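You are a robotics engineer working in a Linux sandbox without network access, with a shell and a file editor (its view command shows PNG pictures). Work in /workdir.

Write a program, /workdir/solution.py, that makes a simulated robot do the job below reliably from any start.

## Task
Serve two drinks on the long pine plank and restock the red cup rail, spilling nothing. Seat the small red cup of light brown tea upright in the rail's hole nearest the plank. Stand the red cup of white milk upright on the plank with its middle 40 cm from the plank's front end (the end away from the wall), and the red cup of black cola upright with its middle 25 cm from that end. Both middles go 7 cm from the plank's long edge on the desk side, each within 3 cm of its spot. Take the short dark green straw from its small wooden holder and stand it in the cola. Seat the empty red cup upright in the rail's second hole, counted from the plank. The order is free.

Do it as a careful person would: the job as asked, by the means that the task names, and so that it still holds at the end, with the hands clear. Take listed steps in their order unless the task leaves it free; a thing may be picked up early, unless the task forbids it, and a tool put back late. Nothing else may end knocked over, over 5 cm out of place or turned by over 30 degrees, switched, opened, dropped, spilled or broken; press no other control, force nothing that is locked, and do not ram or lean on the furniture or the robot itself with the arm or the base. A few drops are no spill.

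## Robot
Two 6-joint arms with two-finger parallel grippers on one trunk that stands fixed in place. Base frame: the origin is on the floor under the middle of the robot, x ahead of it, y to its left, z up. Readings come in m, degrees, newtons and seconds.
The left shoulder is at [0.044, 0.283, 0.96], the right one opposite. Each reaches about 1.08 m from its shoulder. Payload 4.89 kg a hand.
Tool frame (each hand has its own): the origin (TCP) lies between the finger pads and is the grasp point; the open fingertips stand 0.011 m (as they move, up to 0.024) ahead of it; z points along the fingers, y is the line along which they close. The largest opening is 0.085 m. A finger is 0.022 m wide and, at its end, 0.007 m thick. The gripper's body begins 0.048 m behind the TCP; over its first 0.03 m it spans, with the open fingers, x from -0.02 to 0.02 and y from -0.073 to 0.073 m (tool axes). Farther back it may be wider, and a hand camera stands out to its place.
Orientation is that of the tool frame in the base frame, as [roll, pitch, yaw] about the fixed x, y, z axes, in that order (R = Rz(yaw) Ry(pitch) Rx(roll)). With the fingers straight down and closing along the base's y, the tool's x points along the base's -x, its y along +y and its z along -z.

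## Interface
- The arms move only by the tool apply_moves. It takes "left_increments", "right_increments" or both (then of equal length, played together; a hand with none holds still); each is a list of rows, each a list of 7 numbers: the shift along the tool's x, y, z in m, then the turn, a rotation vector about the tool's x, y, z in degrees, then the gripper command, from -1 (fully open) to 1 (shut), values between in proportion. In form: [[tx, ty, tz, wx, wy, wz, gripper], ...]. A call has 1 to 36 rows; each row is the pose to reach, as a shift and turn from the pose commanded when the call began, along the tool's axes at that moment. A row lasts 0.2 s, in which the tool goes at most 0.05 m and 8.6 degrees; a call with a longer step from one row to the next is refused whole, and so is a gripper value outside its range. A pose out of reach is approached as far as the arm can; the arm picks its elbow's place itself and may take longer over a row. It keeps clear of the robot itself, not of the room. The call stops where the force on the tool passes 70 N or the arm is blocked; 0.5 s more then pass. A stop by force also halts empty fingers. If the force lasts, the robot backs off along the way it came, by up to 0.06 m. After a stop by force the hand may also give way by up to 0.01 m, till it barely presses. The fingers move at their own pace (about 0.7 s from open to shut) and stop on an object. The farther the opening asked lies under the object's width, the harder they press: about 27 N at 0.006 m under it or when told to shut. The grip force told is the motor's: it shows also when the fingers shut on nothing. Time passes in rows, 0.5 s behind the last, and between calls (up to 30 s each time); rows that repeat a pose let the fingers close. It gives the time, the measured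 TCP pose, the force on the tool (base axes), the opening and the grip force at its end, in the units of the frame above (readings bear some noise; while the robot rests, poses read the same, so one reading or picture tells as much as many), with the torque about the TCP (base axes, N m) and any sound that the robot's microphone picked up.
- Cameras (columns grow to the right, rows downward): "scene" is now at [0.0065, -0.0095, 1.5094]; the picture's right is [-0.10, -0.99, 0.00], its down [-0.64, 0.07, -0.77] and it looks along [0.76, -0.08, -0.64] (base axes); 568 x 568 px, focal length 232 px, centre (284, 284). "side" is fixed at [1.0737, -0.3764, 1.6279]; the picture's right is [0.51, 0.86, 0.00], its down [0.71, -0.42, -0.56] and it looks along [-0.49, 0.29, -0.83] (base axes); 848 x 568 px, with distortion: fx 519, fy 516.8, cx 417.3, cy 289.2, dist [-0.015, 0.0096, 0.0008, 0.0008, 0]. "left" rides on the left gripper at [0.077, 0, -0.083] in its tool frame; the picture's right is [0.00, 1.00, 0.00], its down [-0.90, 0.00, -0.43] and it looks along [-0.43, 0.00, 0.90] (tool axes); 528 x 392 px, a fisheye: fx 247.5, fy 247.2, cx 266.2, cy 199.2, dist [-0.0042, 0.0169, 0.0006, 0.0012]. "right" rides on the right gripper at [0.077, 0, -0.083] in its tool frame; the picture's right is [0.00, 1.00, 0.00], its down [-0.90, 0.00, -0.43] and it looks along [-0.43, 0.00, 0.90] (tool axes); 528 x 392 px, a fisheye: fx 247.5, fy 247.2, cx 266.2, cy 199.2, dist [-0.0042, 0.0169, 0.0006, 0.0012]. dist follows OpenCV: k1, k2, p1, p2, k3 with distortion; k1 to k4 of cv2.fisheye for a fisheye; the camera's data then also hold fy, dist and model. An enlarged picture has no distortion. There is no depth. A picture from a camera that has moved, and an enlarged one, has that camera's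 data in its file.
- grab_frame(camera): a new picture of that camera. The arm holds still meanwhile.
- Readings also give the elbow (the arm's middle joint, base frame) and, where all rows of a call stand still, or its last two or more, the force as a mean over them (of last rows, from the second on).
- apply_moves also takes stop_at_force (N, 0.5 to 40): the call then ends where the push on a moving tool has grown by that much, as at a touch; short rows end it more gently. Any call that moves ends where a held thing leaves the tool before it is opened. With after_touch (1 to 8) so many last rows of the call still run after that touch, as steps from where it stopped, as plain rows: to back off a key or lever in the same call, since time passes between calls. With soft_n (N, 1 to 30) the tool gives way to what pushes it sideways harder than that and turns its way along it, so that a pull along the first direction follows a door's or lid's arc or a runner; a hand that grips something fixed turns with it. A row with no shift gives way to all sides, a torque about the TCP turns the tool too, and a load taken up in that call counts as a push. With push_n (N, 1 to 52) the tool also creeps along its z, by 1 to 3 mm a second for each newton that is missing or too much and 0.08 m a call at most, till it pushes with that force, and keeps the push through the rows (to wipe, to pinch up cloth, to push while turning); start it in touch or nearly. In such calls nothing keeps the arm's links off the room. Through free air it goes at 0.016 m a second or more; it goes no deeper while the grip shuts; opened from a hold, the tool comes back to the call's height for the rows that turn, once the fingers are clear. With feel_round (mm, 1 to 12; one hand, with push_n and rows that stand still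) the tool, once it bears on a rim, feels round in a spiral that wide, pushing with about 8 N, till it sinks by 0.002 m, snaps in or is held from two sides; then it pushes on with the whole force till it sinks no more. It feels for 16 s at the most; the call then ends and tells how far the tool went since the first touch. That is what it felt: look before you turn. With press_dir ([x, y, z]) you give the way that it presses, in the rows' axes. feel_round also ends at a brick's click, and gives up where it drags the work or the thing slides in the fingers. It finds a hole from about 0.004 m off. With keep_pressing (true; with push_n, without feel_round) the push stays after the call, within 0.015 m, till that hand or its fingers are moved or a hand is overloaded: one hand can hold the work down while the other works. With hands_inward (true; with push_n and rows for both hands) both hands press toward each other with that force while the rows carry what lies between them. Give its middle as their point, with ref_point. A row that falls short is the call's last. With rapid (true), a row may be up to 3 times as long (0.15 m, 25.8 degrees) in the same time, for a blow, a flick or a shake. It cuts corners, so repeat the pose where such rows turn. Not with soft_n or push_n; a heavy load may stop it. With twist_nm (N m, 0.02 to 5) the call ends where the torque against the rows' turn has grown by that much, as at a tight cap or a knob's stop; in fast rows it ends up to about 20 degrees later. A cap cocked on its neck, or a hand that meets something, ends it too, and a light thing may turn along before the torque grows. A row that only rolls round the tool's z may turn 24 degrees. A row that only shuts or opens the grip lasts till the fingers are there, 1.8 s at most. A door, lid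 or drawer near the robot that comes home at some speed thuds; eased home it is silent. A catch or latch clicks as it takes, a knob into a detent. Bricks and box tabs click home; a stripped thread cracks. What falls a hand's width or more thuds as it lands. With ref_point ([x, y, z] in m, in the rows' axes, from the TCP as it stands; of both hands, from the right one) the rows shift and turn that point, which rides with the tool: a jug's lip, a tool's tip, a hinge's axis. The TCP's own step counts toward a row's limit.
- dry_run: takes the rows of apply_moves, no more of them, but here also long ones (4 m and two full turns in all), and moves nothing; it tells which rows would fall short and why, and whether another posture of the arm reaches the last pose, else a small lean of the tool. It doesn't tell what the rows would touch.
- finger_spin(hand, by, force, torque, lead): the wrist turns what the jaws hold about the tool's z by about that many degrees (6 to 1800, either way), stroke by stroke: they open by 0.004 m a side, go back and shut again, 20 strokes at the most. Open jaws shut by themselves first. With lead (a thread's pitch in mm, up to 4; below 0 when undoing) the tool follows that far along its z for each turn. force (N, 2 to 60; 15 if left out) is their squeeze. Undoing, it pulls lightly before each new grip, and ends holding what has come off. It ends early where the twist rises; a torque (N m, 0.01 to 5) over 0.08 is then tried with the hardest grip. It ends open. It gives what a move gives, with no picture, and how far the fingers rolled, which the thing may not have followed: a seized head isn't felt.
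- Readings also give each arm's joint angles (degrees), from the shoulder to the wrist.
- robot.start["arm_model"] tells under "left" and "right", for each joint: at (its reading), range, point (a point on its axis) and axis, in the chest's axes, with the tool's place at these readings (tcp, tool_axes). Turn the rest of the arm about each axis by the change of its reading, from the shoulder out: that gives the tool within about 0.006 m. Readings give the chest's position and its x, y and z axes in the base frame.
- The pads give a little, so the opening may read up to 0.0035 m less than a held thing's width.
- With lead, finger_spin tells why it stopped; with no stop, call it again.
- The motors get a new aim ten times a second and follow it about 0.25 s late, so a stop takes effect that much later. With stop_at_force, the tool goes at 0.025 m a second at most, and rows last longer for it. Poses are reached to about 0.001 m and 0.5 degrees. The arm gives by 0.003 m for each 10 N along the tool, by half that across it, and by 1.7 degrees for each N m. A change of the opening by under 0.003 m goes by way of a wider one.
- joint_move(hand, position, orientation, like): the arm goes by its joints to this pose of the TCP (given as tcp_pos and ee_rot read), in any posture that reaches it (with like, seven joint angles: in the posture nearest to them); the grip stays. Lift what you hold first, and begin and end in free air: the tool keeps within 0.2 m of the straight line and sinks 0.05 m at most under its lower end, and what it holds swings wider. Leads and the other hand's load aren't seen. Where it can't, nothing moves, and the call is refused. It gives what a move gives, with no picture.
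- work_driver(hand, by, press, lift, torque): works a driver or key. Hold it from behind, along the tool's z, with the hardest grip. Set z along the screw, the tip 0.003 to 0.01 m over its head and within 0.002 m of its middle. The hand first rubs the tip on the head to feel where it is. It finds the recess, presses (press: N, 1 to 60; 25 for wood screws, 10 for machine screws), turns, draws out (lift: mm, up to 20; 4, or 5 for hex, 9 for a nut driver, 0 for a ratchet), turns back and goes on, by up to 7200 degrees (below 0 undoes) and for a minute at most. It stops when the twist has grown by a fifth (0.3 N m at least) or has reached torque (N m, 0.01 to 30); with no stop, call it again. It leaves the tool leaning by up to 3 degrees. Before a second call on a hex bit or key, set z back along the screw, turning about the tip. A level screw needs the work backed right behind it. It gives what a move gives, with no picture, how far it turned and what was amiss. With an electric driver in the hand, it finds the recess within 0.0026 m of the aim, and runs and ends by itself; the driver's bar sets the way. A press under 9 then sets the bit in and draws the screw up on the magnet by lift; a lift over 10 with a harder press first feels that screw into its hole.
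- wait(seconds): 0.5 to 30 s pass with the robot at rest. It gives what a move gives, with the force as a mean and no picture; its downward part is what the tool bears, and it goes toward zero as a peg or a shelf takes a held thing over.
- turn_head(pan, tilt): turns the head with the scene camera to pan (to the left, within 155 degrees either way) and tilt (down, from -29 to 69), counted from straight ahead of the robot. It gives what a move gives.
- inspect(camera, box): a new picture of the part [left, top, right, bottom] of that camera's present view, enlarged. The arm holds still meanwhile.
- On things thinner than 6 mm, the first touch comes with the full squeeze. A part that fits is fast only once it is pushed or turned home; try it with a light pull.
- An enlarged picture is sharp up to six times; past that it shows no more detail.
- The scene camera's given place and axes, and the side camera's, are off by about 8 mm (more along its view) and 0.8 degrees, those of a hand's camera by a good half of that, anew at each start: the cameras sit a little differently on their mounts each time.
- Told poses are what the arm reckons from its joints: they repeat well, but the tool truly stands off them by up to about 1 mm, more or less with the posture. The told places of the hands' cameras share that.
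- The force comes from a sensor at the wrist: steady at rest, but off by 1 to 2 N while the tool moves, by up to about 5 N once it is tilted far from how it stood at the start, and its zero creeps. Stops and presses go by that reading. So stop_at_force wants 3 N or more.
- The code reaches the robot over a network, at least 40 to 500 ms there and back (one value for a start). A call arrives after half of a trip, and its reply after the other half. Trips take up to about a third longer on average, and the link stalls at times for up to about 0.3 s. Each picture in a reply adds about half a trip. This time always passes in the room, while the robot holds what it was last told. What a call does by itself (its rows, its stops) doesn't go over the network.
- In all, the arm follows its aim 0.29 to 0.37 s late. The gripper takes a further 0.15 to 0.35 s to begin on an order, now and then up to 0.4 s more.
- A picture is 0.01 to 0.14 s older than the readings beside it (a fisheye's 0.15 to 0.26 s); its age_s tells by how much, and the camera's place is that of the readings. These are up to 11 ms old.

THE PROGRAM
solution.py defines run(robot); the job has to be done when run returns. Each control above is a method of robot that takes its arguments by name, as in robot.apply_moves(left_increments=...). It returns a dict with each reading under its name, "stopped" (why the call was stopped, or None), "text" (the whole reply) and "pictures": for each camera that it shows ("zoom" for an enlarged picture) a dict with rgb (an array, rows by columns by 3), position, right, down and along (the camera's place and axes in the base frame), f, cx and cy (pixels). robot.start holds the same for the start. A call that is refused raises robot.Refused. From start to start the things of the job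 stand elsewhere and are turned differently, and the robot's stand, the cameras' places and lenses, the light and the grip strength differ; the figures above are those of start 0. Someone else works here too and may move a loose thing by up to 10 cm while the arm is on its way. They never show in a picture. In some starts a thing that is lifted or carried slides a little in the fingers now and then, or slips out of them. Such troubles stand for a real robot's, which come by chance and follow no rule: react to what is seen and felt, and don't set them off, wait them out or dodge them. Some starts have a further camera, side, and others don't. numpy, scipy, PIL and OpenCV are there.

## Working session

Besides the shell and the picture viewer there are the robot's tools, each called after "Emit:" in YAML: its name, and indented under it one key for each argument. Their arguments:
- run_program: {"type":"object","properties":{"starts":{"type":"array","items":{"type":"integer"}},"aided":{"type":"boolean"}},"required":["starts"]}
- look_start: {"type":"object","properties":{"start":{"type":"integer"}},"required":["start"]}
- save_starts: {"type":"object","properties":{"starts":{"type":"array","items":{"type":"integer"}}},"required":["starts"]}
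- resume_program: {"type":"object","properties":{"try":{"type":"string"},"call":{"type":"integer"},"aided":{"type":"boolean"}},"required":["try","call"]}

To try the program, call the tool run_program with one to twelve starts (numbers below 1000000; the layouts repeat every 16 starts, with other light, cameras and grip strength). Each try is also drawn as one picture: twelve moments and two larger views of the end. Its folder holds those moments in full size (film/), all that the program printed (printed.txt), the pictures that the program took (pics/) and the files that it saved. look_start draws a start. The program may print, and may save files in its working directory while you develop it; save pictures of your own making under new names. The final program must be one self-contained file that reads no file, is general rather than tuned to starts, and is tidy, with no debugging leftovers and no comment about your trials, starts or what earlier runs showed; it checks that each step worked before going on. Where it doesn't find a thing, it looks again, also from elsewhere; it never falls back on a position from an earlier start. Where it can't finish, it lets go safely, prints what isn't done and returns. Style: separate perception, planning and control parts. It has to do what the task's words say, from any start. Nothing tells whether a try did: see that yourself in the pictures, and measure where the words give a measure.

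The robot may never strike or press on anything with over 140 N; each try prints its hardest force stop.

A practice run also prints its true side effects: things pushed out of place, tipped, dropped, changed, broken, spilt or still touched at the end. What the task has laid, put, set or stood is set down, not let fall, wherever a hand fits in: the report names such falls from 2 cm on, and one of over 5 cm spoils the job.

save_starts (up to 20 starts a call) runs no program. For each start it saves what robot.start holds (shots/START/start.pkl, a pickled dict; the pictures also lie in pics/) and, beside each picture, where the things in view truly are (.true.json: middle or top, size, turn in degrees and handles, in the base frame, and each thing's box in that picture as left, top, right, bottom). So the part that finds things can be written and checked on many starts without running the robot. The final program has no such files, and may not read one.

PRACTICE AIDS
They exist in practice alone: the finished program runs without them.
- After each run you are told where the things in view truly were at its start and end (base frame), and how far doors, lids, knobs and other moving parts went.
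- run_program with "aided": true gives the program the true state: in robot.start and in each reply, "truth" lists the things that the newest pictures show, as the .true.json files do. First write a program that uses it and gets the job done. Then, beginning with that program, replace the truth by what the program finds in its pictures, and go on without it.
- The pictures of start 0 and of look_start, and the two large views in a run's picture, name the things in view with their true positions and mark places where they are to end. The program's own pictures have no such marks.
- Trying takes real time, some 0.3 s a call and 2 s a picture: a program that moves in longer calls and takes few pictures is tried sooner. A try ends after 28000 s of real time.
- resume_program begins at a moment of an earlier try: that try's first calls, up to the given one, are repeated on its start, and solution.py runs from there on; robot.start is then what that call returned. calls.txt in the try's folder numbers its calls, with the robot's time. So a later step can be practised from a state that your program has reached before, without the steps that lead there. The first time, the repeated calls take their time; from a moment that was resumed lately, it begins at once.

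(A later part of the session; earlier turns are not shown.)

```bash
cd /workdir && cat build.sh && wc -l src/*.py && cat src/a_head.py && cat src/d_control.py
```

```text
cat src/a_head.py src/b_perception.py src/c_planning.py src/d_control.py > final.py
if [ "$1" = final ]; then cp final.py solution.py; else cat final.py src/z_dev.py $1 > solution.py; fi
python3 -c "import solution"
   60 src/a_head.py
  452 src/b_perception.py
  297 src/c_planning.py
  502 src/d_control.py
  229 src/p1.py
   47 src/z_dev.py
 1587 total
"""Serve milk and cola on the plank, stand the straw in the cola and restock the cup rail.

The right arm does the work and its hand camera does the measuring. Lengths are in metres,
angles in degrees, and points in the robot's base frame.
"""
from dataclasses import dataclass, replace
from itertools import product

import cv2
import numpy as np
from scipy import ndimage
from scipy.optimize import least_squares
from scipy.spatial.transform import Rotation

UP = np.array([0.0, 0.0, 1.0])

# The order: how far along the plank each drink goes, and which hole takes the other cups.
FROM_FRONT_END = {"milk": 0.40, "cola": 0.25}
FROM_DESK_EDGE = 0.07
HOLE_NUMBER = {"tea": 0, "empty": 1}

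# Sizes of the things. A cup's place is the middle of the bright crest of its rim.
RIM_RADIUS = 0.0245
CREST_RADIUS = 0.0232
CREST_HEIGHT = 0.046
HOLE_RADIUS = 0.0202
HOLE_DEPTH = 0.013
RAIL_HEIGHT = 0.038
STRAW_LENGTH = 0.070
STRAW_WIDTH = 0.006
USUAL_DESK_HEIGHT = 0.75


def unit(vector):
    return vector / np.maximum(np.linalg.norm(vector, axis=-1, keepdims=True), 1e-12)


def at_height(point, z):
    return np.array([point[0], point[1], z])


def flat_distance(a, b):
    return float(np.hypot(a[0] - b[0], a[1] - b[1]))


def heading_of(vector):
    return float(np.degrees(np.arctan2(vector[1], vector[0])))


def toward(heading):
    """Horizontal unit vectors at the given headings."""
    angle = np.radians(heading)
    return np.stack([np.cos(angle), np.sin(angle), np.zeros_like(angle)], axis=-1)


def fingertip_reach(opening):
    """How far the fingertips stand ahead of the TCP at this opening."""
    return 0.0245 - 0.0135 * (opening / 0.085) ** 2.5


# --------------------------------------------------------------------------------------------
# Control: moving, gripping and checking
# --------------------------------------------------------------------------------------------

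HOVER = 0.04        # height over a cup's place at which the hand pauses for a last look
LANDING = 0.023     # height over its place from which a load is lowered by feel
LOWEST_HANG = 0.016
NUDGES = 0.0035 * np.array([(0, 0, 0), (0, 1, 0), (0, -1, 0), (0, 2, 0), (1, 0, 0), (-1, 0, 0)])
ROW_TIME = 0.2
ACCELERATION = 0.3  # low enough for the drinks to stay calm
STEPS = ("tea", "milk", "cola", "empty", "straw")
ROUNDS = 7


class Setback(Exception):
    """A step did not work out; the scene has to be looked at anew."""


class Arm:
    """Smooth moves, touches and pictures with one arm."""

    def __init__(self, robot, side):
        self.robot, self.side = robot, side
        self.readings = robot.start
        self.pose = self.measured()
        self.asked_opening = WIDEST
        self.camera_place = self.pose.to_tool(robot.start["pictures"][side]["position"])
        self.mount = np.zeros(6)

    def reading(self, name):
        return self.readings[f"{self.side}_{name}"]

    def measured(self):
        return Pose.from_reading(self.reading("tcp_pos"), self.reading("ee_rot"))

    def is_holding(self):
        return (self.reading("finger_force") > 1
                and self.reading("gripper_width") > max(self.asked_opening, 0.002))

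    def rows(self, goal, shares):
        rows = []
        for share in shares:
            pose = self.pose.blend(goal, share)
            turn = (self.pose.rotation.inv() * pose.rotation).as_rotvec(degrees=True)
            row = [*self.pose.to_tool(pose.position), *turn, 1 - 2 * self.asked_opening / WIDEST]
            rows.append([float(value) for value in row])
        return {f"{self.side}_increments": rows}

    def play(self, goal, shares, **options):
        """Go toward the goal by the given shares of the way; tell why it stopped, if it did."""
        try:
            self.readings = self.robot.apply_moves(**self.rows(goal, shares), **options)
        except self.robot.Refused as refusal:
            raise Setback(f"a move was refused: {refusal}") from refusal
        reached, stopped = self.measured(), self.readings["stopped"]
        if stopped and "on the row's line" in stopped:
            way = goal.position - self.pose.position
            goal = self.pose.blend(goal, (reached.position - self.pose.position) @ way
                                   / max(way @ way, 1e-6))
        elif stopped or np.linalg.norm(reached.position - goal.position) > 0.0012:
            halfway = (self.pose.yaw + goal.yaw) / 2
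            goal = replace(reached, yaw=halfway + (reached.yaw - halfway + 180) % 360 - 180)
        self.pose = goal
        return stopped

    def can_reach(self, goal):
        with_margin = goal.shifted(0.006 * unit(goal.position - ARM_ROOT))
        reply = self.robot.dry_run(**self.rows(with_margin, np.linspace(0.2, 1, 5)))
        return "every row is in reach" in reply["text"]

    def first_in_reach(self, poses, height=0.0):
        """The first of the poses that the arm can come down to from a height."""
        for pose in poses:
            if self.can_reach(pose.at_least(height)):
                return pose
        raise Setback("no clear pose is in reach")

    def move(self, goal):
        """Go in a straight line, easing in and out, and come to rest."""
        step = 0.02 if self.is_holding() else 0.03
        for _ in range(3):
            distance = np.linalg.norm(goal.position - self.pose.position)
            turn = np.linalg.norm(goal.angles - self.pose.angles)
            if distance < 0.0003 and turn < 0.3:
                return
            easing = np.sqrt(6 * distance / ACCELERATION) / ROW_TIME
            count = int(np.ceil(max(distance / step, turn / 5.3, easing)))
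            if count > 34:
                self.move(self.pose.blend(goal, 0.5))
                continue
            times = np.minimum(np.arange(1, count + 3) / count, 1)
            stopped = self.play(goal, times ** 2 * (3 - 2 * times))
            if stopped and "left the tool" not in stopped:
                raise Setback(f"a move was stopped: {stopped}")
        if np.linalg.norm(goal.position - self.pose.position) > 0.004:
            raise Setback("the hand did not get where it was sent")

    def travel(self, goal, height):
        """Go up to a safe height, across, and down to the goal."""
        self.move(self.pose.at_least(height))
        self.move(goal.at_least(height))
        self.move(goal)

    def feel_down(self, depth, step, force=3):
        """Sink by up to `depth`, a `step` each row; tell whether something was touched."""
        count = min(int(np.ceil(depth / step)), 36)
        goal = self.pose.shifted(-depth * UP)
        return bool(self.play(goal, np.arange(1, count + 1) / count, stop_at_force=force))

    def set_opening(self, opening):
        if opening != self.asked_opening:
            self.asked_opening = opening
            self.play(self.pose, [1, 1, 1])

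    def look(self, enlarged=False):
        if enlarged:
            lens = self.robot.start["pictures"][self.side]
            corners = np.array([[-0.4, -0.65], [0.4, 0.15]]) * lens["f"] + [lens["cx"], lens["cy"]]
            reply = self.robot.inspect(camera=self.side, box=corners.astype(int).ravel().tolist())
        else:
            reply = self.robot.grab_frame(camera=self.side)
        pose = self.measured()
        picture = reply["pictures"]["zoom" if enlarged else self.side]
        gripper = Gripper(pose.position, pose.rotation.as_matrix(), self.reading("gripper_width"))
        view = View(dict(picture, position=pose.to_base(self.camera_place)), gripper)
        view.remount(self.mount)
        return view


class Lookout:
    """Takes the cameras to where they see, and keeps the knowledge of the bench up to date."""

    def __init__(self, robot, arm):
        self.robot, self.arm = robot, arm
        self.bench = None

    def look_from(self, poses, enlarged=False):
        if self.bench is None:
            self.arm.move(self.arm.first_in_reach(poses))
        else:
            clear = (pose for pose in poses if self.bench.clearance(pose, WIDEST) > 0.02)
            height = self.bench.travel_height
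            self.arm.travel(self.arm.first_in_reach(clear, height), height)
        if self.arm.asked_opening < VIEW_OPENING:
            self.arm.set_opening(VIEW_OPENING)
        return self.arm.look(enlarged)

    def views_from(self, stations, enlarged=False):
        """One view from each station that the arm can get to."""
        for poses in stations:
            try:
                yield self.look_from(poses, enlarged)
            except Setback:
                continue

    def head_views(self):
        yield View(self.robot.grab_frame(camera="scene")["pictures"]["scene"])
        self.arm.move(REST[self.arm.side])
        for pan in (0, 35, -35):
            self.robot.turn_head(pan=pan, tilt=50)
            yield View(self.robot.grab_frame(camera="scene")["pictures"]["scene"])

    def survey(self):
        """Find the rail with the head, then measure the whole bench with the hand."""
        ahead = np.array([0.7, 0.0, USUAL_DESK_HEIGHT + RAIL_HEIGHT])
        rails = filter(None, (find_rail(view, ahead, 0.7) for view in self.head_views()))
        for attempt, rail in enumerate(rails):
            try:
                self.measure_bench(rail, list(self.views_from(survey_viewpoints(rail, attempt))))
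                return
            except Setback as setback:
                print(f"Looking again: {setback}.")
        raise Setback("the rail and the plank were not found")

    def measure_bench(self, rail, views):
        around = rail.point(-0.05, -0.12) + 0.04 * UP
        rims = group_rings([rim for view in views for rim in find_rims(view, around, 0.4, 0.06)])
        holes = group_rings([hole for view in views
                             for hole in find_holes(view, rail.middle, 0.26)])
        rims = [group for group in rims if len(group) > 1]
        holes = [group for group in holes if len(group) > 2]
        if not holes or len(rims) + len(holes) < 4:
            raise Setback("too few cups and holes were seen")
        self.arm.mount, misfit = calibrate_mount(views, rims + holes)
        holes, cups = list(map(locate, holes)), list(map(locate, rims))
        rail = find_rail(views[0], at_height(rail.middle, np.median(holes, axis=0)[2]), 0.35)
        plank = rail and find_plank(views, guess_plank(rail))
        holes = plank and holes_in_order(rail, holes, cups)
        if misfit > 1 or not holes or len(holes) < len(HOLE_NUMBER):
            raise Setback("the views of the rail and the plank do not agree")
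        self.bench = Bench(rail, plank, holes, {})
        for cup in cups:
            self.identify(cup)

    def identify(self, place, turn=0):
        """Look into the cup near a place and note it; give its contents and rim, if one is there."""
        stations = [overhead_viewpoints(place, self.bench.rail.heading + turn)]
        for view in self.views_from(stations, enlarged=True):
            for rim in find_rims(view, place, 0.03, 0.03):
                if rim.centre[2] > self.bench.desk_height + CREST_HEIGHT / 2:
                    name = contents_of(rim)
                    self.bench.cups[name] = rim.centre
                    return name, rim
        return None, None

    def sight_cup(self, name):
        """Look down on a cup, and search for it if it is not where it was."""
        last = self.bench.cups.pop(name, None)
        if last is not None:
            for turn in (0, -60):
                found, rim = self.identify(last, turn)
                if found == name:
                    return rim
                if found is None:
                    break
        spots = self.bench.search_spots(self.bench.rail.middle if last is None else last)
        for spot in spots if last is None else [last, *spots]:
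            station = viewpoints(spot, 0.3, self.bench.rail.heading - 45, -GAZE_LEAN)
            for view in self.views_from([station]):
                around = at_height(spot, self.bench.rail.middle[2] + 0.04)
                for seen in find_rims(view, around, 0.22, 0.05):
                    known = self.bench.cups.values()
                    if all(flat_distance(seen.centre, cup) > 0.02 for cup in known):
                        found, rim = self.identify(seen.centre)
                        if found == name:
                            return rim
        raise Setback(f"the {name} cup is not standing anywhere in view")

    def sight_toppled_cup(self):
        """Search the desk for a toppled cup, and look down on it."""
        rail, height = self.bench.rail, self.bench.desk_height + 0.03
        for spot in self.bench.search_spots(rail.middle):
            station = viewpoints(spot, 0.3, rail.heading - 45, -GAZE_LEAN)
            for view in self.views_from([station]):
                for seen in find_toppled_cups(view, at_height(spot, height), 0.2, rail):
                    for closer in self.views_from([overhead_viewpoints(seen.middle, 45)], True):
                        for cup in find_toppled_cups(closer, seen.middle, 0.06, rail):
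                            return cup
        raise Setback("no toppled cup is in view")

    def sight_spot(self, name):
        """Check that a cup's spot is free, and measure it anew if it is a hole."""
        spot = self.bench.spot(name)
        for turn in (0, -45, -90):
            view = self.look_from(overhead_viewpoints(spot + HOLE_DEPTH * UP,
                                                      self.bench.rail.heading + turn))
            if find_rims(view, spot + CREST_HEIGHT * UP, 2 * RIM_RADIUS + 0.01, 0.015):
                raise Setback("another cup stands on the spot")
            if name not in HOLE_NUMBER:
                return
            for hole in find_holes(view, spot + HOLE_DEPTH * UP, 0.01):
                top = view.slide(hole.centre, self.bench.rail.middle[2])
                self.bench.holes[HOLE_NUMBER[name]] = top
                return
        raise Setback("the hole does not look free")

    def measure_straw(self, near):
        outward = heading_of(near - ARM_ROOT)
        stations = [viewpoints(near, 0.2, outward + turn, 20) for turn in (45, -45, 0)]
        bars = [find_bar(view, near, 0.09) for view in self.views_from(stations, enlarged=True)]
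        bars = list(filter(None, bars))
        return locate_straw(bars) if len(bars) > 1 else None

    def sight_straw(self, near):
        """Search for the straw outward from a place, and measure how it stands or lies."""
        spots = [near, *self.bench.search_spots(near)]
        for turn, spot in product((0, -50), spots):
            station = viewpoints(spot, 0.33, heading_of(spot - ARM_ROOT) + turn, 20)
            for view in self.views_from([station], enlarged=True):
                bar = find_bar(view, spot, 0.2)
                straw = bar and self.measure_straw(bar.ends.mean(axis=0))
                if straw:
                    self.bench.straw = straw
                    return straw
        raise Setback("the straw is nowhere in view")

    def straw_is_in_cola(self):
        cup = self.bench.cups["cola"]
        outward = heading_of(cup - ARM_ROOT)
        stations = [viewpoints(cup, 0.2, outward + turn, lean)
                    for turn, lean in ((0, 8), (70, 8), (0, -25))]
        return any(straw_shows_in(view, cup) for view in self.views_from(stations, enlarged=True))


class Job:
    """The steps of the job, each checked and tried again where it has not worked."""

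    def __init__(self, robot):
        self.arm = Arm(robot, "right")
        self.idle_arm = Arm(robot, "left")
        self.lookout = Lookout(robot, self.arm)
        self.straw_last_seen = None
        self.undone = list(STEPS)

    @property
    def bench(self):
        return self.lookout.bench

    def work(self):
        self.idle_arm.move(REST["left"])
        self.lookout.survey()
        self.straw_last_seen = self.bench.rail.point(self.bench.rail.length / 2, -0.1)
        self.attempt(self.find_holder)
        for _ in range(ROUNDS):
            for name in list(self.undone):
                if self.is_due(name) and self.attempt(self.serve, name):
                    self.undone.remove(name)
            if not self.undone:
                self.undone = [name for name in STEPS if not self.attempt(self.check, name)]
            if not self.undone:
                return

    def is_due(self, name):
        return "cola" not in self.undone if name == "straw" else self.bench.is_spot_free(name)

    def attempt(self, step, *arguments):
        try:
            step(*arguments)
        except Setback as setback:
            print(f"Setback: {setback}.")
            self.let_go()
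            return False
        return True

    def serve(self, name):
        if name == "straw":
            self.serve_straw()
        elif not self.bench.is_served(name):
            self.serve_cup(name)
        self.check(name)

    def check(self, name):
        if name == "straw":
            if "cola" not in self.bench.cups or not self.lookout.straw_is_in_cola():
                raise Setback("the straw does not stand in the cola")
        else:
            self.lookout.sight_cup(name)
            if not self.bench.is_served(name):
                raise Setback(f"the {name} cup is not on its spot")

    def let_go(self):
        """Put down whatever is still held, and rise clear."""
        arm = self.arm
        if arm.is_holding():
            while arm.pose.position[2] > self.bench.desk_height + 0.03:
                if arm.feel_down(0.04, 0.002):
                    break
            arm.set_opening(arm.asked_opening + STRAW_OPENING)
        arm.move(arm.pose.at_least(self.bench.travel_height))

    def withdraw(self):
        if self.bench is not None:
            self.let_go()
            self.arm.move(self.arm.pose.at_least(self.bench.travel_height + 0.1))

    def serve_cup(self, name):
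        if name == "empty" and name not in self.bench.cups:
            self.attempt(self.right_cup)
        self.lookout.sight_spot(name)
        self.take_cup(name)
        try:
            self.put_cup(name, self.bench.spot(name) + CREST_HEIGHT * UP)
        except Setback:
            if self.arm.is_holding():
                self.put_cup(name, self.bench.cups[name])
            raise

    def right_cup(self):
        """Turn the toppled empty cup from its side onto its base, or from its head onto its side."""
        arm, bench = self.arm, self.bench
        cup = self.lookout.sight_toppled_cup()
        grip = arm.first_in_reach(righting_grips(bench, cup), bench.travel_height)
        arm.set_opening(WEDGE_OPENING)
        arm.travel(grip.shifted(0.015 * UP), bench.travel_height)
        arm.feel_down(0.028, 0.0008, force=6)
        if not arm.is_holding():
            raise Setback("the fingers missed the toppled cup")
        print('wedge',arm.pose.position-grip.position,arm.pose.angles.round(),arm.reading('gripper_width'),arm.reading('finger_force'),arm.reading('contact_force'),arm.readings.get('heard'))
        held = arm.pose.to_tool(at_height(cup.middle, bench.desk_height + CREST_HEIGHT / 2))
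        arm.move(arm.pose.at_least(bench.travel_height))
        print('lifted',arm.reading('gripper_width'),arm.reading('finger_force'))
        release = arm.first_in_reach(righting_releases(bench, held), bench.travel_height)
        arm.travel(release.shifted(LANDING * UP), bench.travel_height)
        arm.feel_down(LANDING + 0.008, 0.0012)
        print('down',arm.pose.position-release.position,arm.reading('gripper_width'),arm.reading('finger_force'))
        arm.set_opening(VIEW_OPENING)
        bench.cups["empty"] = release.to_base(held) + CREST_HEIGHT / 2 * UP

    def take_cup(self, name):
        """Measure a cup from above and from close by, and take hold of it."""
        arm, bench, hold = self.arm, self.bench, HOLDS[name]
        from_above = self.lookout.sight_cup(name)
        grips = cup_poses(bench, name, from_above.centre, (0, 10, 20, 30))
        grip = arm.first_in_reach(grips, bench.travel_height)
        arm.set_opening(hold.opening)
        arm.travel(grip.shifted(HOVER * UP), bench.travel_height)
        from_near = find_rims(arm.look(), from_above.centre, 0.005, 0.01)
        if not from_near:
            raise Setback(f"the {name} cup is no longer under the hand")
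        cup = bench.cups[name] = locate([from_above, from_near[0]])
        arm.move(grip.shifted(cup - from_above.centre + HOVER * UP))
        if arm.feel_down(HOVER, 0.004):
            raise Setback(f"the fingers met something on their way to the {name} cup")
        arm.set_opening(hold.closing)
        if not arm.is_holding():
            arm.set_opening(hold.opening)
            raise Setback(f"the fingers found no hold on the {name} cup")

    def held_rim(self, name):
        """The held cup's place in the tool frame; one that is felt but not seen hangs low."""
        rim = HOLDS[name].rim_in_tool
        slide = find_slide(self.arm.look(), rim)
        if slide is None and not self.arm.is_holding():
            raise Setback(f"the {name} cup has left the hand")
        return rim + (LOWEST_HANG if slide is None else slide) * UP

    def put_cup(self, name, place):
        """Carry the held cup to a place, lower it till it stands and let go."""
        arm, bench = self.arm, self.bench
        height = bench.highest_between(arm.pose.position, place, name) + CREST_HEIGHT + HOVER
        arm.move(arm.pose.at_least(height))
        release = arm.first_in_reach(cup_poses(bench, name, place, [arm.pose.lean]), height)
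        arm.travel(release.shifted(HOVER * UP), height)
        for nudge in NUDGES:
            arm.move(Pose.bringing(self.held_rim(name) + nudge, place + LANDING * UP,
                                   *release.angles))
            touched = arm.feel_down(LANDING + 0.02, 0.0012)
            if touched and arm.pose.to_base(self.held_rim(name))[2] < place[2] + 0.008:
                arm.set_opening(HOLDS[name].opening)
                bench.cups[name] = place
                return
        raise Setback(f"the {name} cup does not go down onto its spot")

    def find_holder(self):
        straw = self.lookout.sight_straw(self.straw_last_seen)
        self.straw_last_seen = self.bench.holder = straw.foot + 0.022 * straw.way

    def serve_straw(self):
        arm, bench = self.arm, self.bench
        rim = self.lookout.sight_cup("cola")
        bench.cups["cola"] = rim.view.slide(rim.centre, bench.plank.middle[2] + CREST_HEIGHT)
        straw = self.lookout.sight_straw(self.straw_last_seen)
        if flat_distance(straw.foot, bench.cups["cola"]) < RIM_RADIUS and straw.way[2] > 0.7:
            return
        held = self.take_straw(straw)
        grip = arm.pose
        try:
            self.put_straw(held)
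        except Setback:
            if arm.is_holding():
                arm.travel(grip.shifted(HOVER * UP), arm.pose.position[2])
            raise
        finally:
            self.straw_last_seen = at_height(arm.pose.position, bench.rail.middle[2])

    def take_straw(self, straw):
        """Pinch the straw near one end; give its place in the tool frame."""
        arm = self.arm
        grip = arm.first_in_reach(straw_grips(self.bench), self.bench.travel_height + HOVER)
        arm.set_opening(STRAW_OPENING)
        arm.travel(grip.shifted(LANDING * UP), self.bench.travel_height)
        arm.feel_down(LANDING + 0.008, 0.002)
        arm.set_opening(0.0)
        if not arm.is_holding():
            arm.set_opening(STRAW_OPENING)
            raise Setback("the fingers missed the straw")
        self.bench.straw = None
        ends = arm.measured().to_tool(np.array([straw.tip, straw.foot])) * [1, 0, 1]
        return Straw(*sorted(ends, key=np.linalg.norm))

    def held_straw(self, held):
        """The held straw's place in the tool frame, after it may have slid along its length."""
        pose = self.arm.measured()
        foot = find_held_foot(self.arm.look(), Straw(*map(pose.to_base, (held.tip, held.foot))))
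        if foot is None or not self.arm.is_holding():
            raise Setback("the straw is not seen in the hand")
        return Straw(pose.to_tool(foot) + STRAW_LENGTH * held.way, pose.to_tool(foot))

    def put_straw(self, held):
        """Turn the held straw upright, lower it into the cola and let go."""
        arm, bench = self.arm, self.bench
        height = bench.cups["cola"][2] + np.linalg.norm(held.foot) + HOVER
        arm.move(arm.pose.at_least(height))
        held = self.held_straw(held)
        release = arm.first_in_reach(straw_releases(bench, held), height)
        arm.move(release.at_least(height))
        if not find_rims(arm.look(), bench.cups["cola"], 0.008, 0.01):
            raise Setback("the cola is no longer under the straw")
        arm.move(release.shifted(LANDING * UP))
        arm.feel_down(LANDING, 0.002)
        bench.straw = Straw(*map(arm.pose.to_base, (held.tip, held.foot)))
        arm.set_opening(STRAW_OPENING)


def run(robot):
    job = Job(robot)
    for stage in (job.work, job.withdraw):
        try:
            stage()
        except Setback as setback:
            print(f"Stopped: {setback}.")
    print(f"Not done: {', '.join(job.undone)}." if job.undone else "All done.")
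```

```bash
cd /workdir && cat src/c_planning.py && cat exp8.py && cat src/z_dev.py
```

```text
# --------------------------------------------------------------------------------------------
# Planning: from places to poses
# --------------------------------------------------------------------------------------------

FINGERS_DOWN = Rotation.from_euler("y", 180, degrees=True)
CAMERA_PLACE = np.array([0.077, 0.0, -0.083])
PAD = np.array([0.0, 0.0, 0.014])
GAZE_LEAN = 12.0    # the gaze passes between the fingers, this far off the tool's axis
GAZE = Rotation.from_euler("y", -GAZE_LEAN, degrees=True).apply(UP)
ARM_ROOT = np.array([0.06, -0.42, 0.96])
WIDEST = 0.085
VIEW_OPENING = 0.075
STRAW_OPENING = 0.024
WEDGE_OPENING = 0.036
STEEPEST_LEAN = 65.0

# Views of the rail: the aim's place along and behind the rail, then distance, yaw and lean.
SURVEY = [(-0.06, 0.08, 0.36, 0, -8), (-0.02, 0.0, 0.26, 0, 15), (0.0, 0.0, 0.28, -70, -5),
          (0.0, 0.03, 0.26, 0, -32), (0.0, 0.0, 0.28, 85, -5),
          (-0.26, 0.02, 0.24, 0, -12), (-0.26, 0.12, 0.30, 0, -25)]


@dataclass(frozen=True)
class Pose:
    """The TCP's place, with the fingers down, then turned, leant from the camera and rolled."""
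    position: np.ndarray
    yaw: float = 0.0
    lean: float = 0.0
    roll: float = 0.0

    @classmethod
    def from_reading(cls, position, angles):
        turn = Rotation.from_euler("xyz", angles, degrees=True) * FINGERS_DOWN.inv()
        yaw, roll, pitch = turn.as_euler("ZXY", degrees=True)
        return cls(np.array(position, float), yaw, -pitch, roll)

    @classmethod
    def bringing(cls, tool_point, target, *angles):
        """The pose that brings a point of the tool frame to the target."""
        return cls(target - cls(target, *angles).rotation.apply(tool_point), *angles)

    @property
    def angles(self):
        return np.array([self.yaw, self.lean, self.roll])

    @property
    def rotation(self):
        turn = Rotation.from_euler("ZXY", [self.yaw, self.roll, -self.lean], degrees=True)
        return turn * FINGERS_DOWN

    def to_tool(self, points):
        return self.rotation.inv().apply(points - self.position)

    def to_base(self, points):
        return self.position + self.rotation.apply(points)

    def shifted(self, shift):
        return replace(self, position=self.position + shift)

    def at_least(self, z):
        return self.shifted(max(z - self.position[2], 0) * UP)

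    def blend(self, other, share):
        return Pose(self.position + share * (other.position - self.position),
                    *(self.angles + share * (other.angles - self.angles)))


REST = {"left": Pose(np.array([0.42, 0.52, 1.15])), "right": Pose(np.array([0.42, -0.52, 1.15]))}


def wrist_yaw(heading):
    """The same heading, counted within the turn that the wrist makes with ease."""
    return (heading + 150) % 360 - 150


def viewpoint(target, distance, yaw, lean):
    return Pose.bringing(CAMERA_PLACE + distance * GAZE, target, yaw, lean)


def viewpoints(target, distance, yaw, lean):
    """The wanted viewpoint, then others that stand higher or ask for less reach."""
    outward = heading_of(target - ARM_ROOT)
    concessions = (0, 0), (0.5, 5), (1, 12), (1, 22), (1, 35)
    for extra_distance, (share, extra_lean) in product((0, 0.06), concessions):
        yield viewpoint(target, distance + extra_distance, yaw + share * (outward - yaw),
                        min(lean + extra_lean, 35))


def overhead_viewpoints(target, yaw):
    return viewpoints(target, 0.22, yaw, -GAZE_LEAN)


def survey_viewpoints(rail, attempt):
    for along, behind, distance, yaw, lean in SURVEY:
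        yield viewpoints(rail.point(along, -behind), distance + 0.03 * attempt,
                         rail.heading - 90 + yaw + 15 * attempt, lean)


def guess_plank(rail):
    """A first guess at the plank, which runs to the wall from the rail's right end."""
    return Board(rail.point(-rail.length / 2 - 0.07, -0.23) + 0.02 * UP, rail.heading - 90,
                 0.6, 0.14)


def holes_in_order(rail, free_holes, cups):
    """Tops of the rail's holes, counted from the plank, up to the first gap in the row."""
    seats = [cup + (HOLE_DEPTH - CREST_HEIGHT) * UP for cup in cups]
    seats = [seat for seat in seats if abs(seat[2] - rail.middle[2]) < 0.006
             and abs((seat - rail.middle) @ toward(rail.heading + 90)) < rail.width / 2]
    last, widest_gap, holes = rail.point(-rail.length / 2), 0.09, []
    for hole in sorted(free_holes + seats, key=lambda hole: hole @ toward(rail.heading)):
        if flat_distance(hole, last) > widest_gap:
            break
        holes.append(at_height(hole, rail.middle[2]))
        last, widest_gap = hole, 0.13
    return holes


def finger_outline(opening):
    """Points on the fingers and their links, in the tool frame."""
    half = opening / 2
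    profile = [(half, fingertip_reach(opening)), (half + 0.007, fingertip_reach(opening)),
               (half + 0.010, -0.005), (half + 0.025, -0.025), (half + 0.032, -0.048),
               (half, -0.048), (0.0, -0.048), (0.073, -0.075)]
    return [(x, side * y, z) for y, z in profile for side in (-1, 1) for x in (-0.011, 0.011)]


def hand_outline(opening):
    """Points on the gripper and its camera, in the tool frame."""
    camera = CAMERA_PLACE + list(product((-0.02, 0.02), (-0.02, 0.02), (-0.04, 0.01)))
    return np.vstack([finger_outline(opening), camera, 0.045 * SPOKES[::9] - 0.09 * UP])


def wrist_outline(pose):
    """Points under the wrist's joints and the forearm's end, in the base frame."""
    fingers = pose.rotation.apply(UP)
    wrist = pose.position - 0.242 * fingers
    elbow_axis = toward(heading_of(wrist - ARM_ROOT) + 78)
    joint = wrist + 0.1 * unit(np.cross(elbow_axis, fingers))
    return np.vstack([centre + 0.04 * SPOKES[::9] - 0.085 * UP
                      for centre in (wrist, joint, joint - 0.127 * elbow_axis)])


@dataclass
class Bench:
    """What is known of the things on the desk."""
    rail: Board
    plank: Board
    holes: list
    cups: dict
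    straw: Straw = None
    holder: np.ndarray = None

    @property
    def desk_height(self):
        return self.rail.middle[2] - RAIL_HEIGHT

    @property
    def travel_height(self):
        """A TCP height at which the empty hand passes over everything."""
        return self.plank.middle[2] + STRAW_LENGTH + 0.05

    def spot(self, name):
        """Where the bottom of this cup belongs."""
        if name in HOLE_NUMBER:
            return self.holes[HOLE_NUMBER[name]] - HOLE_DEPTH * UP
        return self.plank.point(FROM_FRONT_END[name] - self.plank.length / 2,
                                self.plank.width / 2 - FROM_DESK_EDGE)

    def is_served(self, name):
        if name not in self.cups:
            return False
        bottom, spot = self.cups[name] - CREST_HEIGHT * UP, self.spot(name)
        return flat_distance(bottom, spot) < 0.015 and abs(bottom[2] - spot[2]) < 0.009

    def is_spot_free(self, name):
        return all(flat_distance(cup, self.spot(name)) > 2 * RIM_RADIUS + 0.01
                   for other, cup in self.cups.items() if other != name)

    def obstacles(self, points, ignored):
        """Each obstacle's level distances from the points, with the height of its top."""
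        yield np.full(len(points), -1.0), self.desk_height
        for board in (self.rail, self.plank):
            yield board.beyond(points), board.middle[2]
        posts = [(cup, RIM_RADIUS) for name, cup in self.cups.items() if name != ignored]
        if self.holder is not None:
            posts.append((self.holder, 0.038))
        if self.straw is not None and ignored not in ("straw", "cola"):
            posts.append((self.straw.tip, STRAW_WIDTH))
        for top, radius in posts:
            yield np.linalg.norm((points - top)[:, :2], axis=1) - radius, top[2]

    def clearance(self, pose, opening, ignored=None):
        points = np.vstack([pose.to_base(hand_outline(opening)), wrist_outline(pose)])
        return min(np.maximum(beside, points[:, 2] - top).min()
                   for beside, top in self.obstacles(points, ignored))

    def highest_between(self, start, end, ignored):
        """Height of the highest thing that a load passes over on its way."""
        return max(top for beside, top in self.obstacles(np.linspace(start, end, 60), ignored)
                   if beside.min() < 0.05)

    def roomiest(self, poses, opening, ignored):
        """The poses where the hand fits: those with ample room first, in their given order."""
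        rooms = [min(self.clearance(pose, opening, ignored), 0.008) for pose in poses]
        return [poses[index] for index in np.argsort(np.negative(rooms), kind="stable")
                if rooms[index] > 0.001]

    def search_spots(self, near):
        """Places to look at that cover the work area, the nearest first."""
        spots = [self.rail.point(along, -behind)
                 for along in (-0.26, -0.04, 0.18, 0.34) for behind in (0.08, 0.28)]
        return sorted(spots, key=lambda spot: flat_distance(spot, near))


@dataclass(frozen=True)
class Hold:
    """A way to hold a cup: the fingers' openings, and the TCP's place beside and above the cup."""
    opening: float
    closing: float
    beside: float = 0.0
    above: float = 0.0
    roll: float = 0.0

    @property
    def rim_in_tool(self):
        return Pose(np.array([0.0, self.beside, self.above]), roll=self.roll).to_tool(np.zeros(3))


# The thin cups crack when squeezed across, so they are pinched by their wall, above the drink.
# The tea leaves no room for a finger, but its cup is sturdy.
BY_THE_WALL = Hold(opening=0.024, closing=0.0, beside=0.020, above=0.003, roll=-11.0)
ACROSS_THE_RIM = Hold(opening=0.075, closing=0.042)
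HOLDS = {"tea": ACROSS_THE_RIM, "milk": BY_THE_WALL, "cola": BY_THE_WALL, "empty": BY_THE_WALL}


def cup_poses(bench, name, place, leans):
    """Ways to hold a cup at a place; fingers that close across the rail come first."""
    hold = HOLDS[name]
    poses = [Pose.bringing(hold.rim_in_tool, place, bench.rail.heading + turn, lean, hold.roll)
             for lean in leans for turn in sorted(range(-165, 61, 15), key=abs)]
    return bench.roomiest(poses, hold.opening, name)


def righting_grips(bench, cup):
    """Poses that wedge a toppled cup between the fingertips so that a lean raises its mouth."""
    if flat_distance(cup.middle, cup.mouth) < 0.012:
        waist = at_height(cup.middle, bench.desk_height + 0.03)
        ways = product(heading_of(waist - ARM_ROOT) + np.array([0, 45, -45]), (28, 14, 0))
    else:
        heading = heading_of(cup.middle - cup.mouth)
        waist = at_height(cup.middle - 0.005 * toward(heading), bench.desk_height + 0.028)
        ways = product([wrist_yaw(heading)], (14, 0, 28))
    corner = np.array([0.011, 0.0, fingertip_reach(WEDGE_OPENING)])
    return bench.roomiest([Pose.bringing(corner, waist, *way) for way in ways], WEDGE_OPENING, None)


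def righting_releases(bench, held):
    """Poses that put the held middle of a cup on the plank, with the hand beside the plank."""
    places = [bench.plank.point(along - bench.plank.length / 2) for along in (0.12, 0.06)]
    poses = [Pose.bringing(held, place + CREST_HEIGHT / 2 * UP, bench.plank.heading - turn,
                           -STEEPEST_LEAN) for place in places for turn in (90, 70, 110)]
    return bench.roomiest(poses, VIEW_OPENING, None)


def raised_over(pose, z):
    """The pose, lifted as far as it takes to keep the pinching fingers above a height."""
    lowest = pose.to_base(finger_outline(STRAW_WIDTH))[:, 2].min()
    return pose.shifted(max(z - lowest, 0) * UP)


def straw_grips(bench):
    """Ways to pinch an end of the straw so that the rest of it shows in the hand's camera."""
    straws, slants = [bench.straw], (20, 32, 45)
    if bench.straw.way[2] < 0.3:
        straws, slants = [bench.straw, Straw(bench.straw.foot, bench.straw.tip)], (90, 75)
    outward = heading_of(bench.straw.tip - ARM_ROOT)
    poses = []
    for slant, straw in product(slants, straws):
        along = [wrist_yaw(heading_of(straw.way) + turn) for turn in (0, 180)]
        for yaw in [*(outward + np.array([0, -30, 30, -60, 60])), *along]:
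            ahead, aside = toward(np.array([yaw, yaw + 90])) @ straw.way
            lean = slant - np.degrees(np.arctan2(ahead, straw.way[2]))
            if abs(aside) < 0.1 and -50 < lean < 40:
                pose = Pose.bringing(PAD, straw.tip - 0.005 * straw.way, yaw, lean)
                poses.append(raised_over(pose, straw.foot[2] + 0.002))
    return bench.roomiest(poses, STRAW_OPENING, "straw")


def straw_releases(bench, held):
    """Poses that stand the held straw in the cola and keep the fingers out of the cup."""
    rim = bench.cups["cola"]
    lean = min(np.degrees(np.arctan2(-held.way[0], -held.way[2])), STEEPEST_LEAN)
    dipped, mid_cup = held.foot + 0.02 * held.way, rim + (0.025 - CREST_HEIGHT) * UP
    poses = [raised_over(Pose.bringing(dipped, mid_cup, yaw, lean), rim[2] + 0.004)
             for yaw in heading_of(rim - ARM_ROOT) + np.array([40, 70, 0, -40, -70])]
    return bench.roomiest(poses, STRAW_OPENING, "cola")

def _run(robot):
    job=Job(robot); arm=job.arm
    job.idle_arm.move(REST['left']); job.lookout.survey(); bench=job.bench
    rng=np.random.default_rng(int(abs(arm.mount[0])*1e8))
    job.attempt(job.serve,'tea') or job.attempt(job.serve,'tea')
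    def truth():
        T=robot.grab_frame(camera='right')['truth']; T=T['things'] if isinstance(T,dict) else T
        return [(t['centre'],t['tilt']) for t in T if t['name']=='cup' and abs(t['centre'][2]-0.799)>0.003]
    o=job.lookout.sight_toppled_cup
    def spy():
        c=o(); print('seen',np.round(c.middle,3),round(flat_distance(c.middle,c.mouth),3),round(heading_of(c.mouth-c.middle)),truth())
        return c
    job.lookout.sight_toppled_cup=spy
    for k in range(4):
        try:
            job.take_cup('empty')
            arm.move(arm.pose.at_least(0.93))
            q=bench.rail.point(rng.uniform(-0.03,0.05),-rng.uniform(0.14,0.19))
            g=arm.first_in_reach(Pose(at_height(q,0.97),rng.uniform(-50,110),65) for _ in range(9)).shifted(-0.08*UP)
            try: arm.travel(g,0.93)
            except Setback as e: print(e,g.angles,arm.pose.angles,g.position-arm.pose.position)
            arm.set_opening(0.03); arm.play(arm.pose,[1]*10)
            job.lookout.look_from(overhead_viewpoints(q,45)); t=truth(); print('DROPPED',t)
            if t and t[0][1]<10: continue
            bench.cups.pop('empty')
        except Setback as e:
            print('drop',k,e); job.let_go()
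            if 'under the' in str(e): continue
            break
        for n in range(3):
            if not job.attempt(job.right_cup): break
            job.lookout.look_from(overhead_viewpoints(bench.cups['empty'],45)); t=truth(); print('AFTER',k,n,t)
            if t and t[0][1]<10: break
            bench.cups.pop('empty')


_run=run
def run(robot):
    import pickle,traceback,io,contextlib,inspect as ins
    log=[]; out=io.StringIO(); st={}
    def mm(v): return '('+' '.join(f'{x*1000:.1f}' for x in v)+')'
    def where(): return '>'.join([f.function for f in ins.stack(0)[2:] if f.function not in('run','work','attempt','play','w','<genexpr>','views_from','look_from','look','travel') and 'solution' in f.filename][::-1][-4:])
    class P:
        start=robot.start; Refused=robot.Refused
        def __getattr__(s,n):
            def w(**k):
                o=getattr(robot,n)(**k); st['n']=st.get('n',0)+1
                if n=='apply_moves':
                    ex=[(a,o[a]) for a in o if not a.startswith(('left','right','chest','head','stopped')) and a not in('t','text','stopped','truth','pictures')]
                    if 'short' in o['text'] or 'reach' in o['text']: print('  TEXT',[l for l in o['text'].splitlines() if 'short' in l or 'reach' in l])
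                    print(f"#{st['n']} {o['t']:.0f}s {where()} {mm(o['right_tcp_pos'])} w{o['right_gripper_width']*1000:.1f} f{o['right_finger_force']} F{o['right_contact_force']} J{[int(j) for j in o['right_joint angles']]}",('STOP '+o['stopped'][:70]) if o['stopped'] else '',('EXTRA '+str(ex)) if ex else '')
                elif n=='dry_run':
                    if 'every row' not in o['text']: print('  dry',where(),o['text'][:100].replace('\n',' '))
                elif 'pictures' in o: st['o']=o
                return o
            return w
    ol=Arm.look
    def look(s,enlarged=False):
        v=ol(s,enlarged); p=dict(list(st['o']['pictures'].values())[0]); p['rgb']=cv2.imencode('.png',p['rgb'])[1]; p['position']=v.told_eye
        print(f'  pic{len(log)}',where())
        T=st['o'].get('truth')
        if T and ('held_rim' in where() or 'held_straw' in where()):
            T=T['things'] if isinstance(T,dict) else T
            for t in sorted([t for t in T if t['name'].endswith('cup' if 'rim' in where() else 'straw')],key=lambda t:flat_distance(t['centre'],v.gripper.position))[:1]:
                print('    true',mm((np.array(t['centre'])+(0.022*UP if 'rim' in where() else 0)-v.gripper.position)@v.gripper.axes),'tilt',t['tilt'])
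        log.append(dict(tag=where(),pic=p,tcp=v.gripper.position,rot=v.gripper.axes,width=v.gripper.opening,mount=s.mount,truth=st['o'].get('truth'))); return v
    Arm.look=look
    G=globals()
    def spy(n,f):
        o=G[n]
        def w(*a,**k):
            r=o(*a,**k); print('   ',n,f(r,*a) if r is not None else 'NONE'); return r
        G[n]=w
    spy('find_slide',lambda r,*a:mm([r])); spy('contents_of',lambda r,m:r+mm(m.centre))
    spy('calibrate_mount',lambda r,v,g:f'{mm(r[0])} {r[1]:.2f} {[len(x) for x in g]}'); spy('find_plank',lambda r,*a:f'{mm(r.middle)} {r.heading:.2f} {r.width:.4f}')
    spy('locate_straw',lambda r,b:f'{len(b)} {mm(r.tip)} {mm(r.foot)} tilt {np.degrees(np.arccos(r.way[2])):.1f}'); spy('find_held_foot',lambda r,v,s:mm(r-s.foot)); spy('straw_shows_in',lambda r,*a:r); spy('find_bar',lambda r,*a:mm(r.ends.ravel()))
    with contextlib.redirect_stdout(out):
        try: _run(P())
        except Exception: print('CRASH',traceback.format_exc())
    open('trace.txt','w').write(out.getvalue()); pickle.dump(log,open('log.pkl','wb'))
    print('\n'.join(l[:150] for l in out.getvalue().splitlines() if not l.startswith(('#',' ')) or 'left the tool' in l or 'leant' in l))
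```

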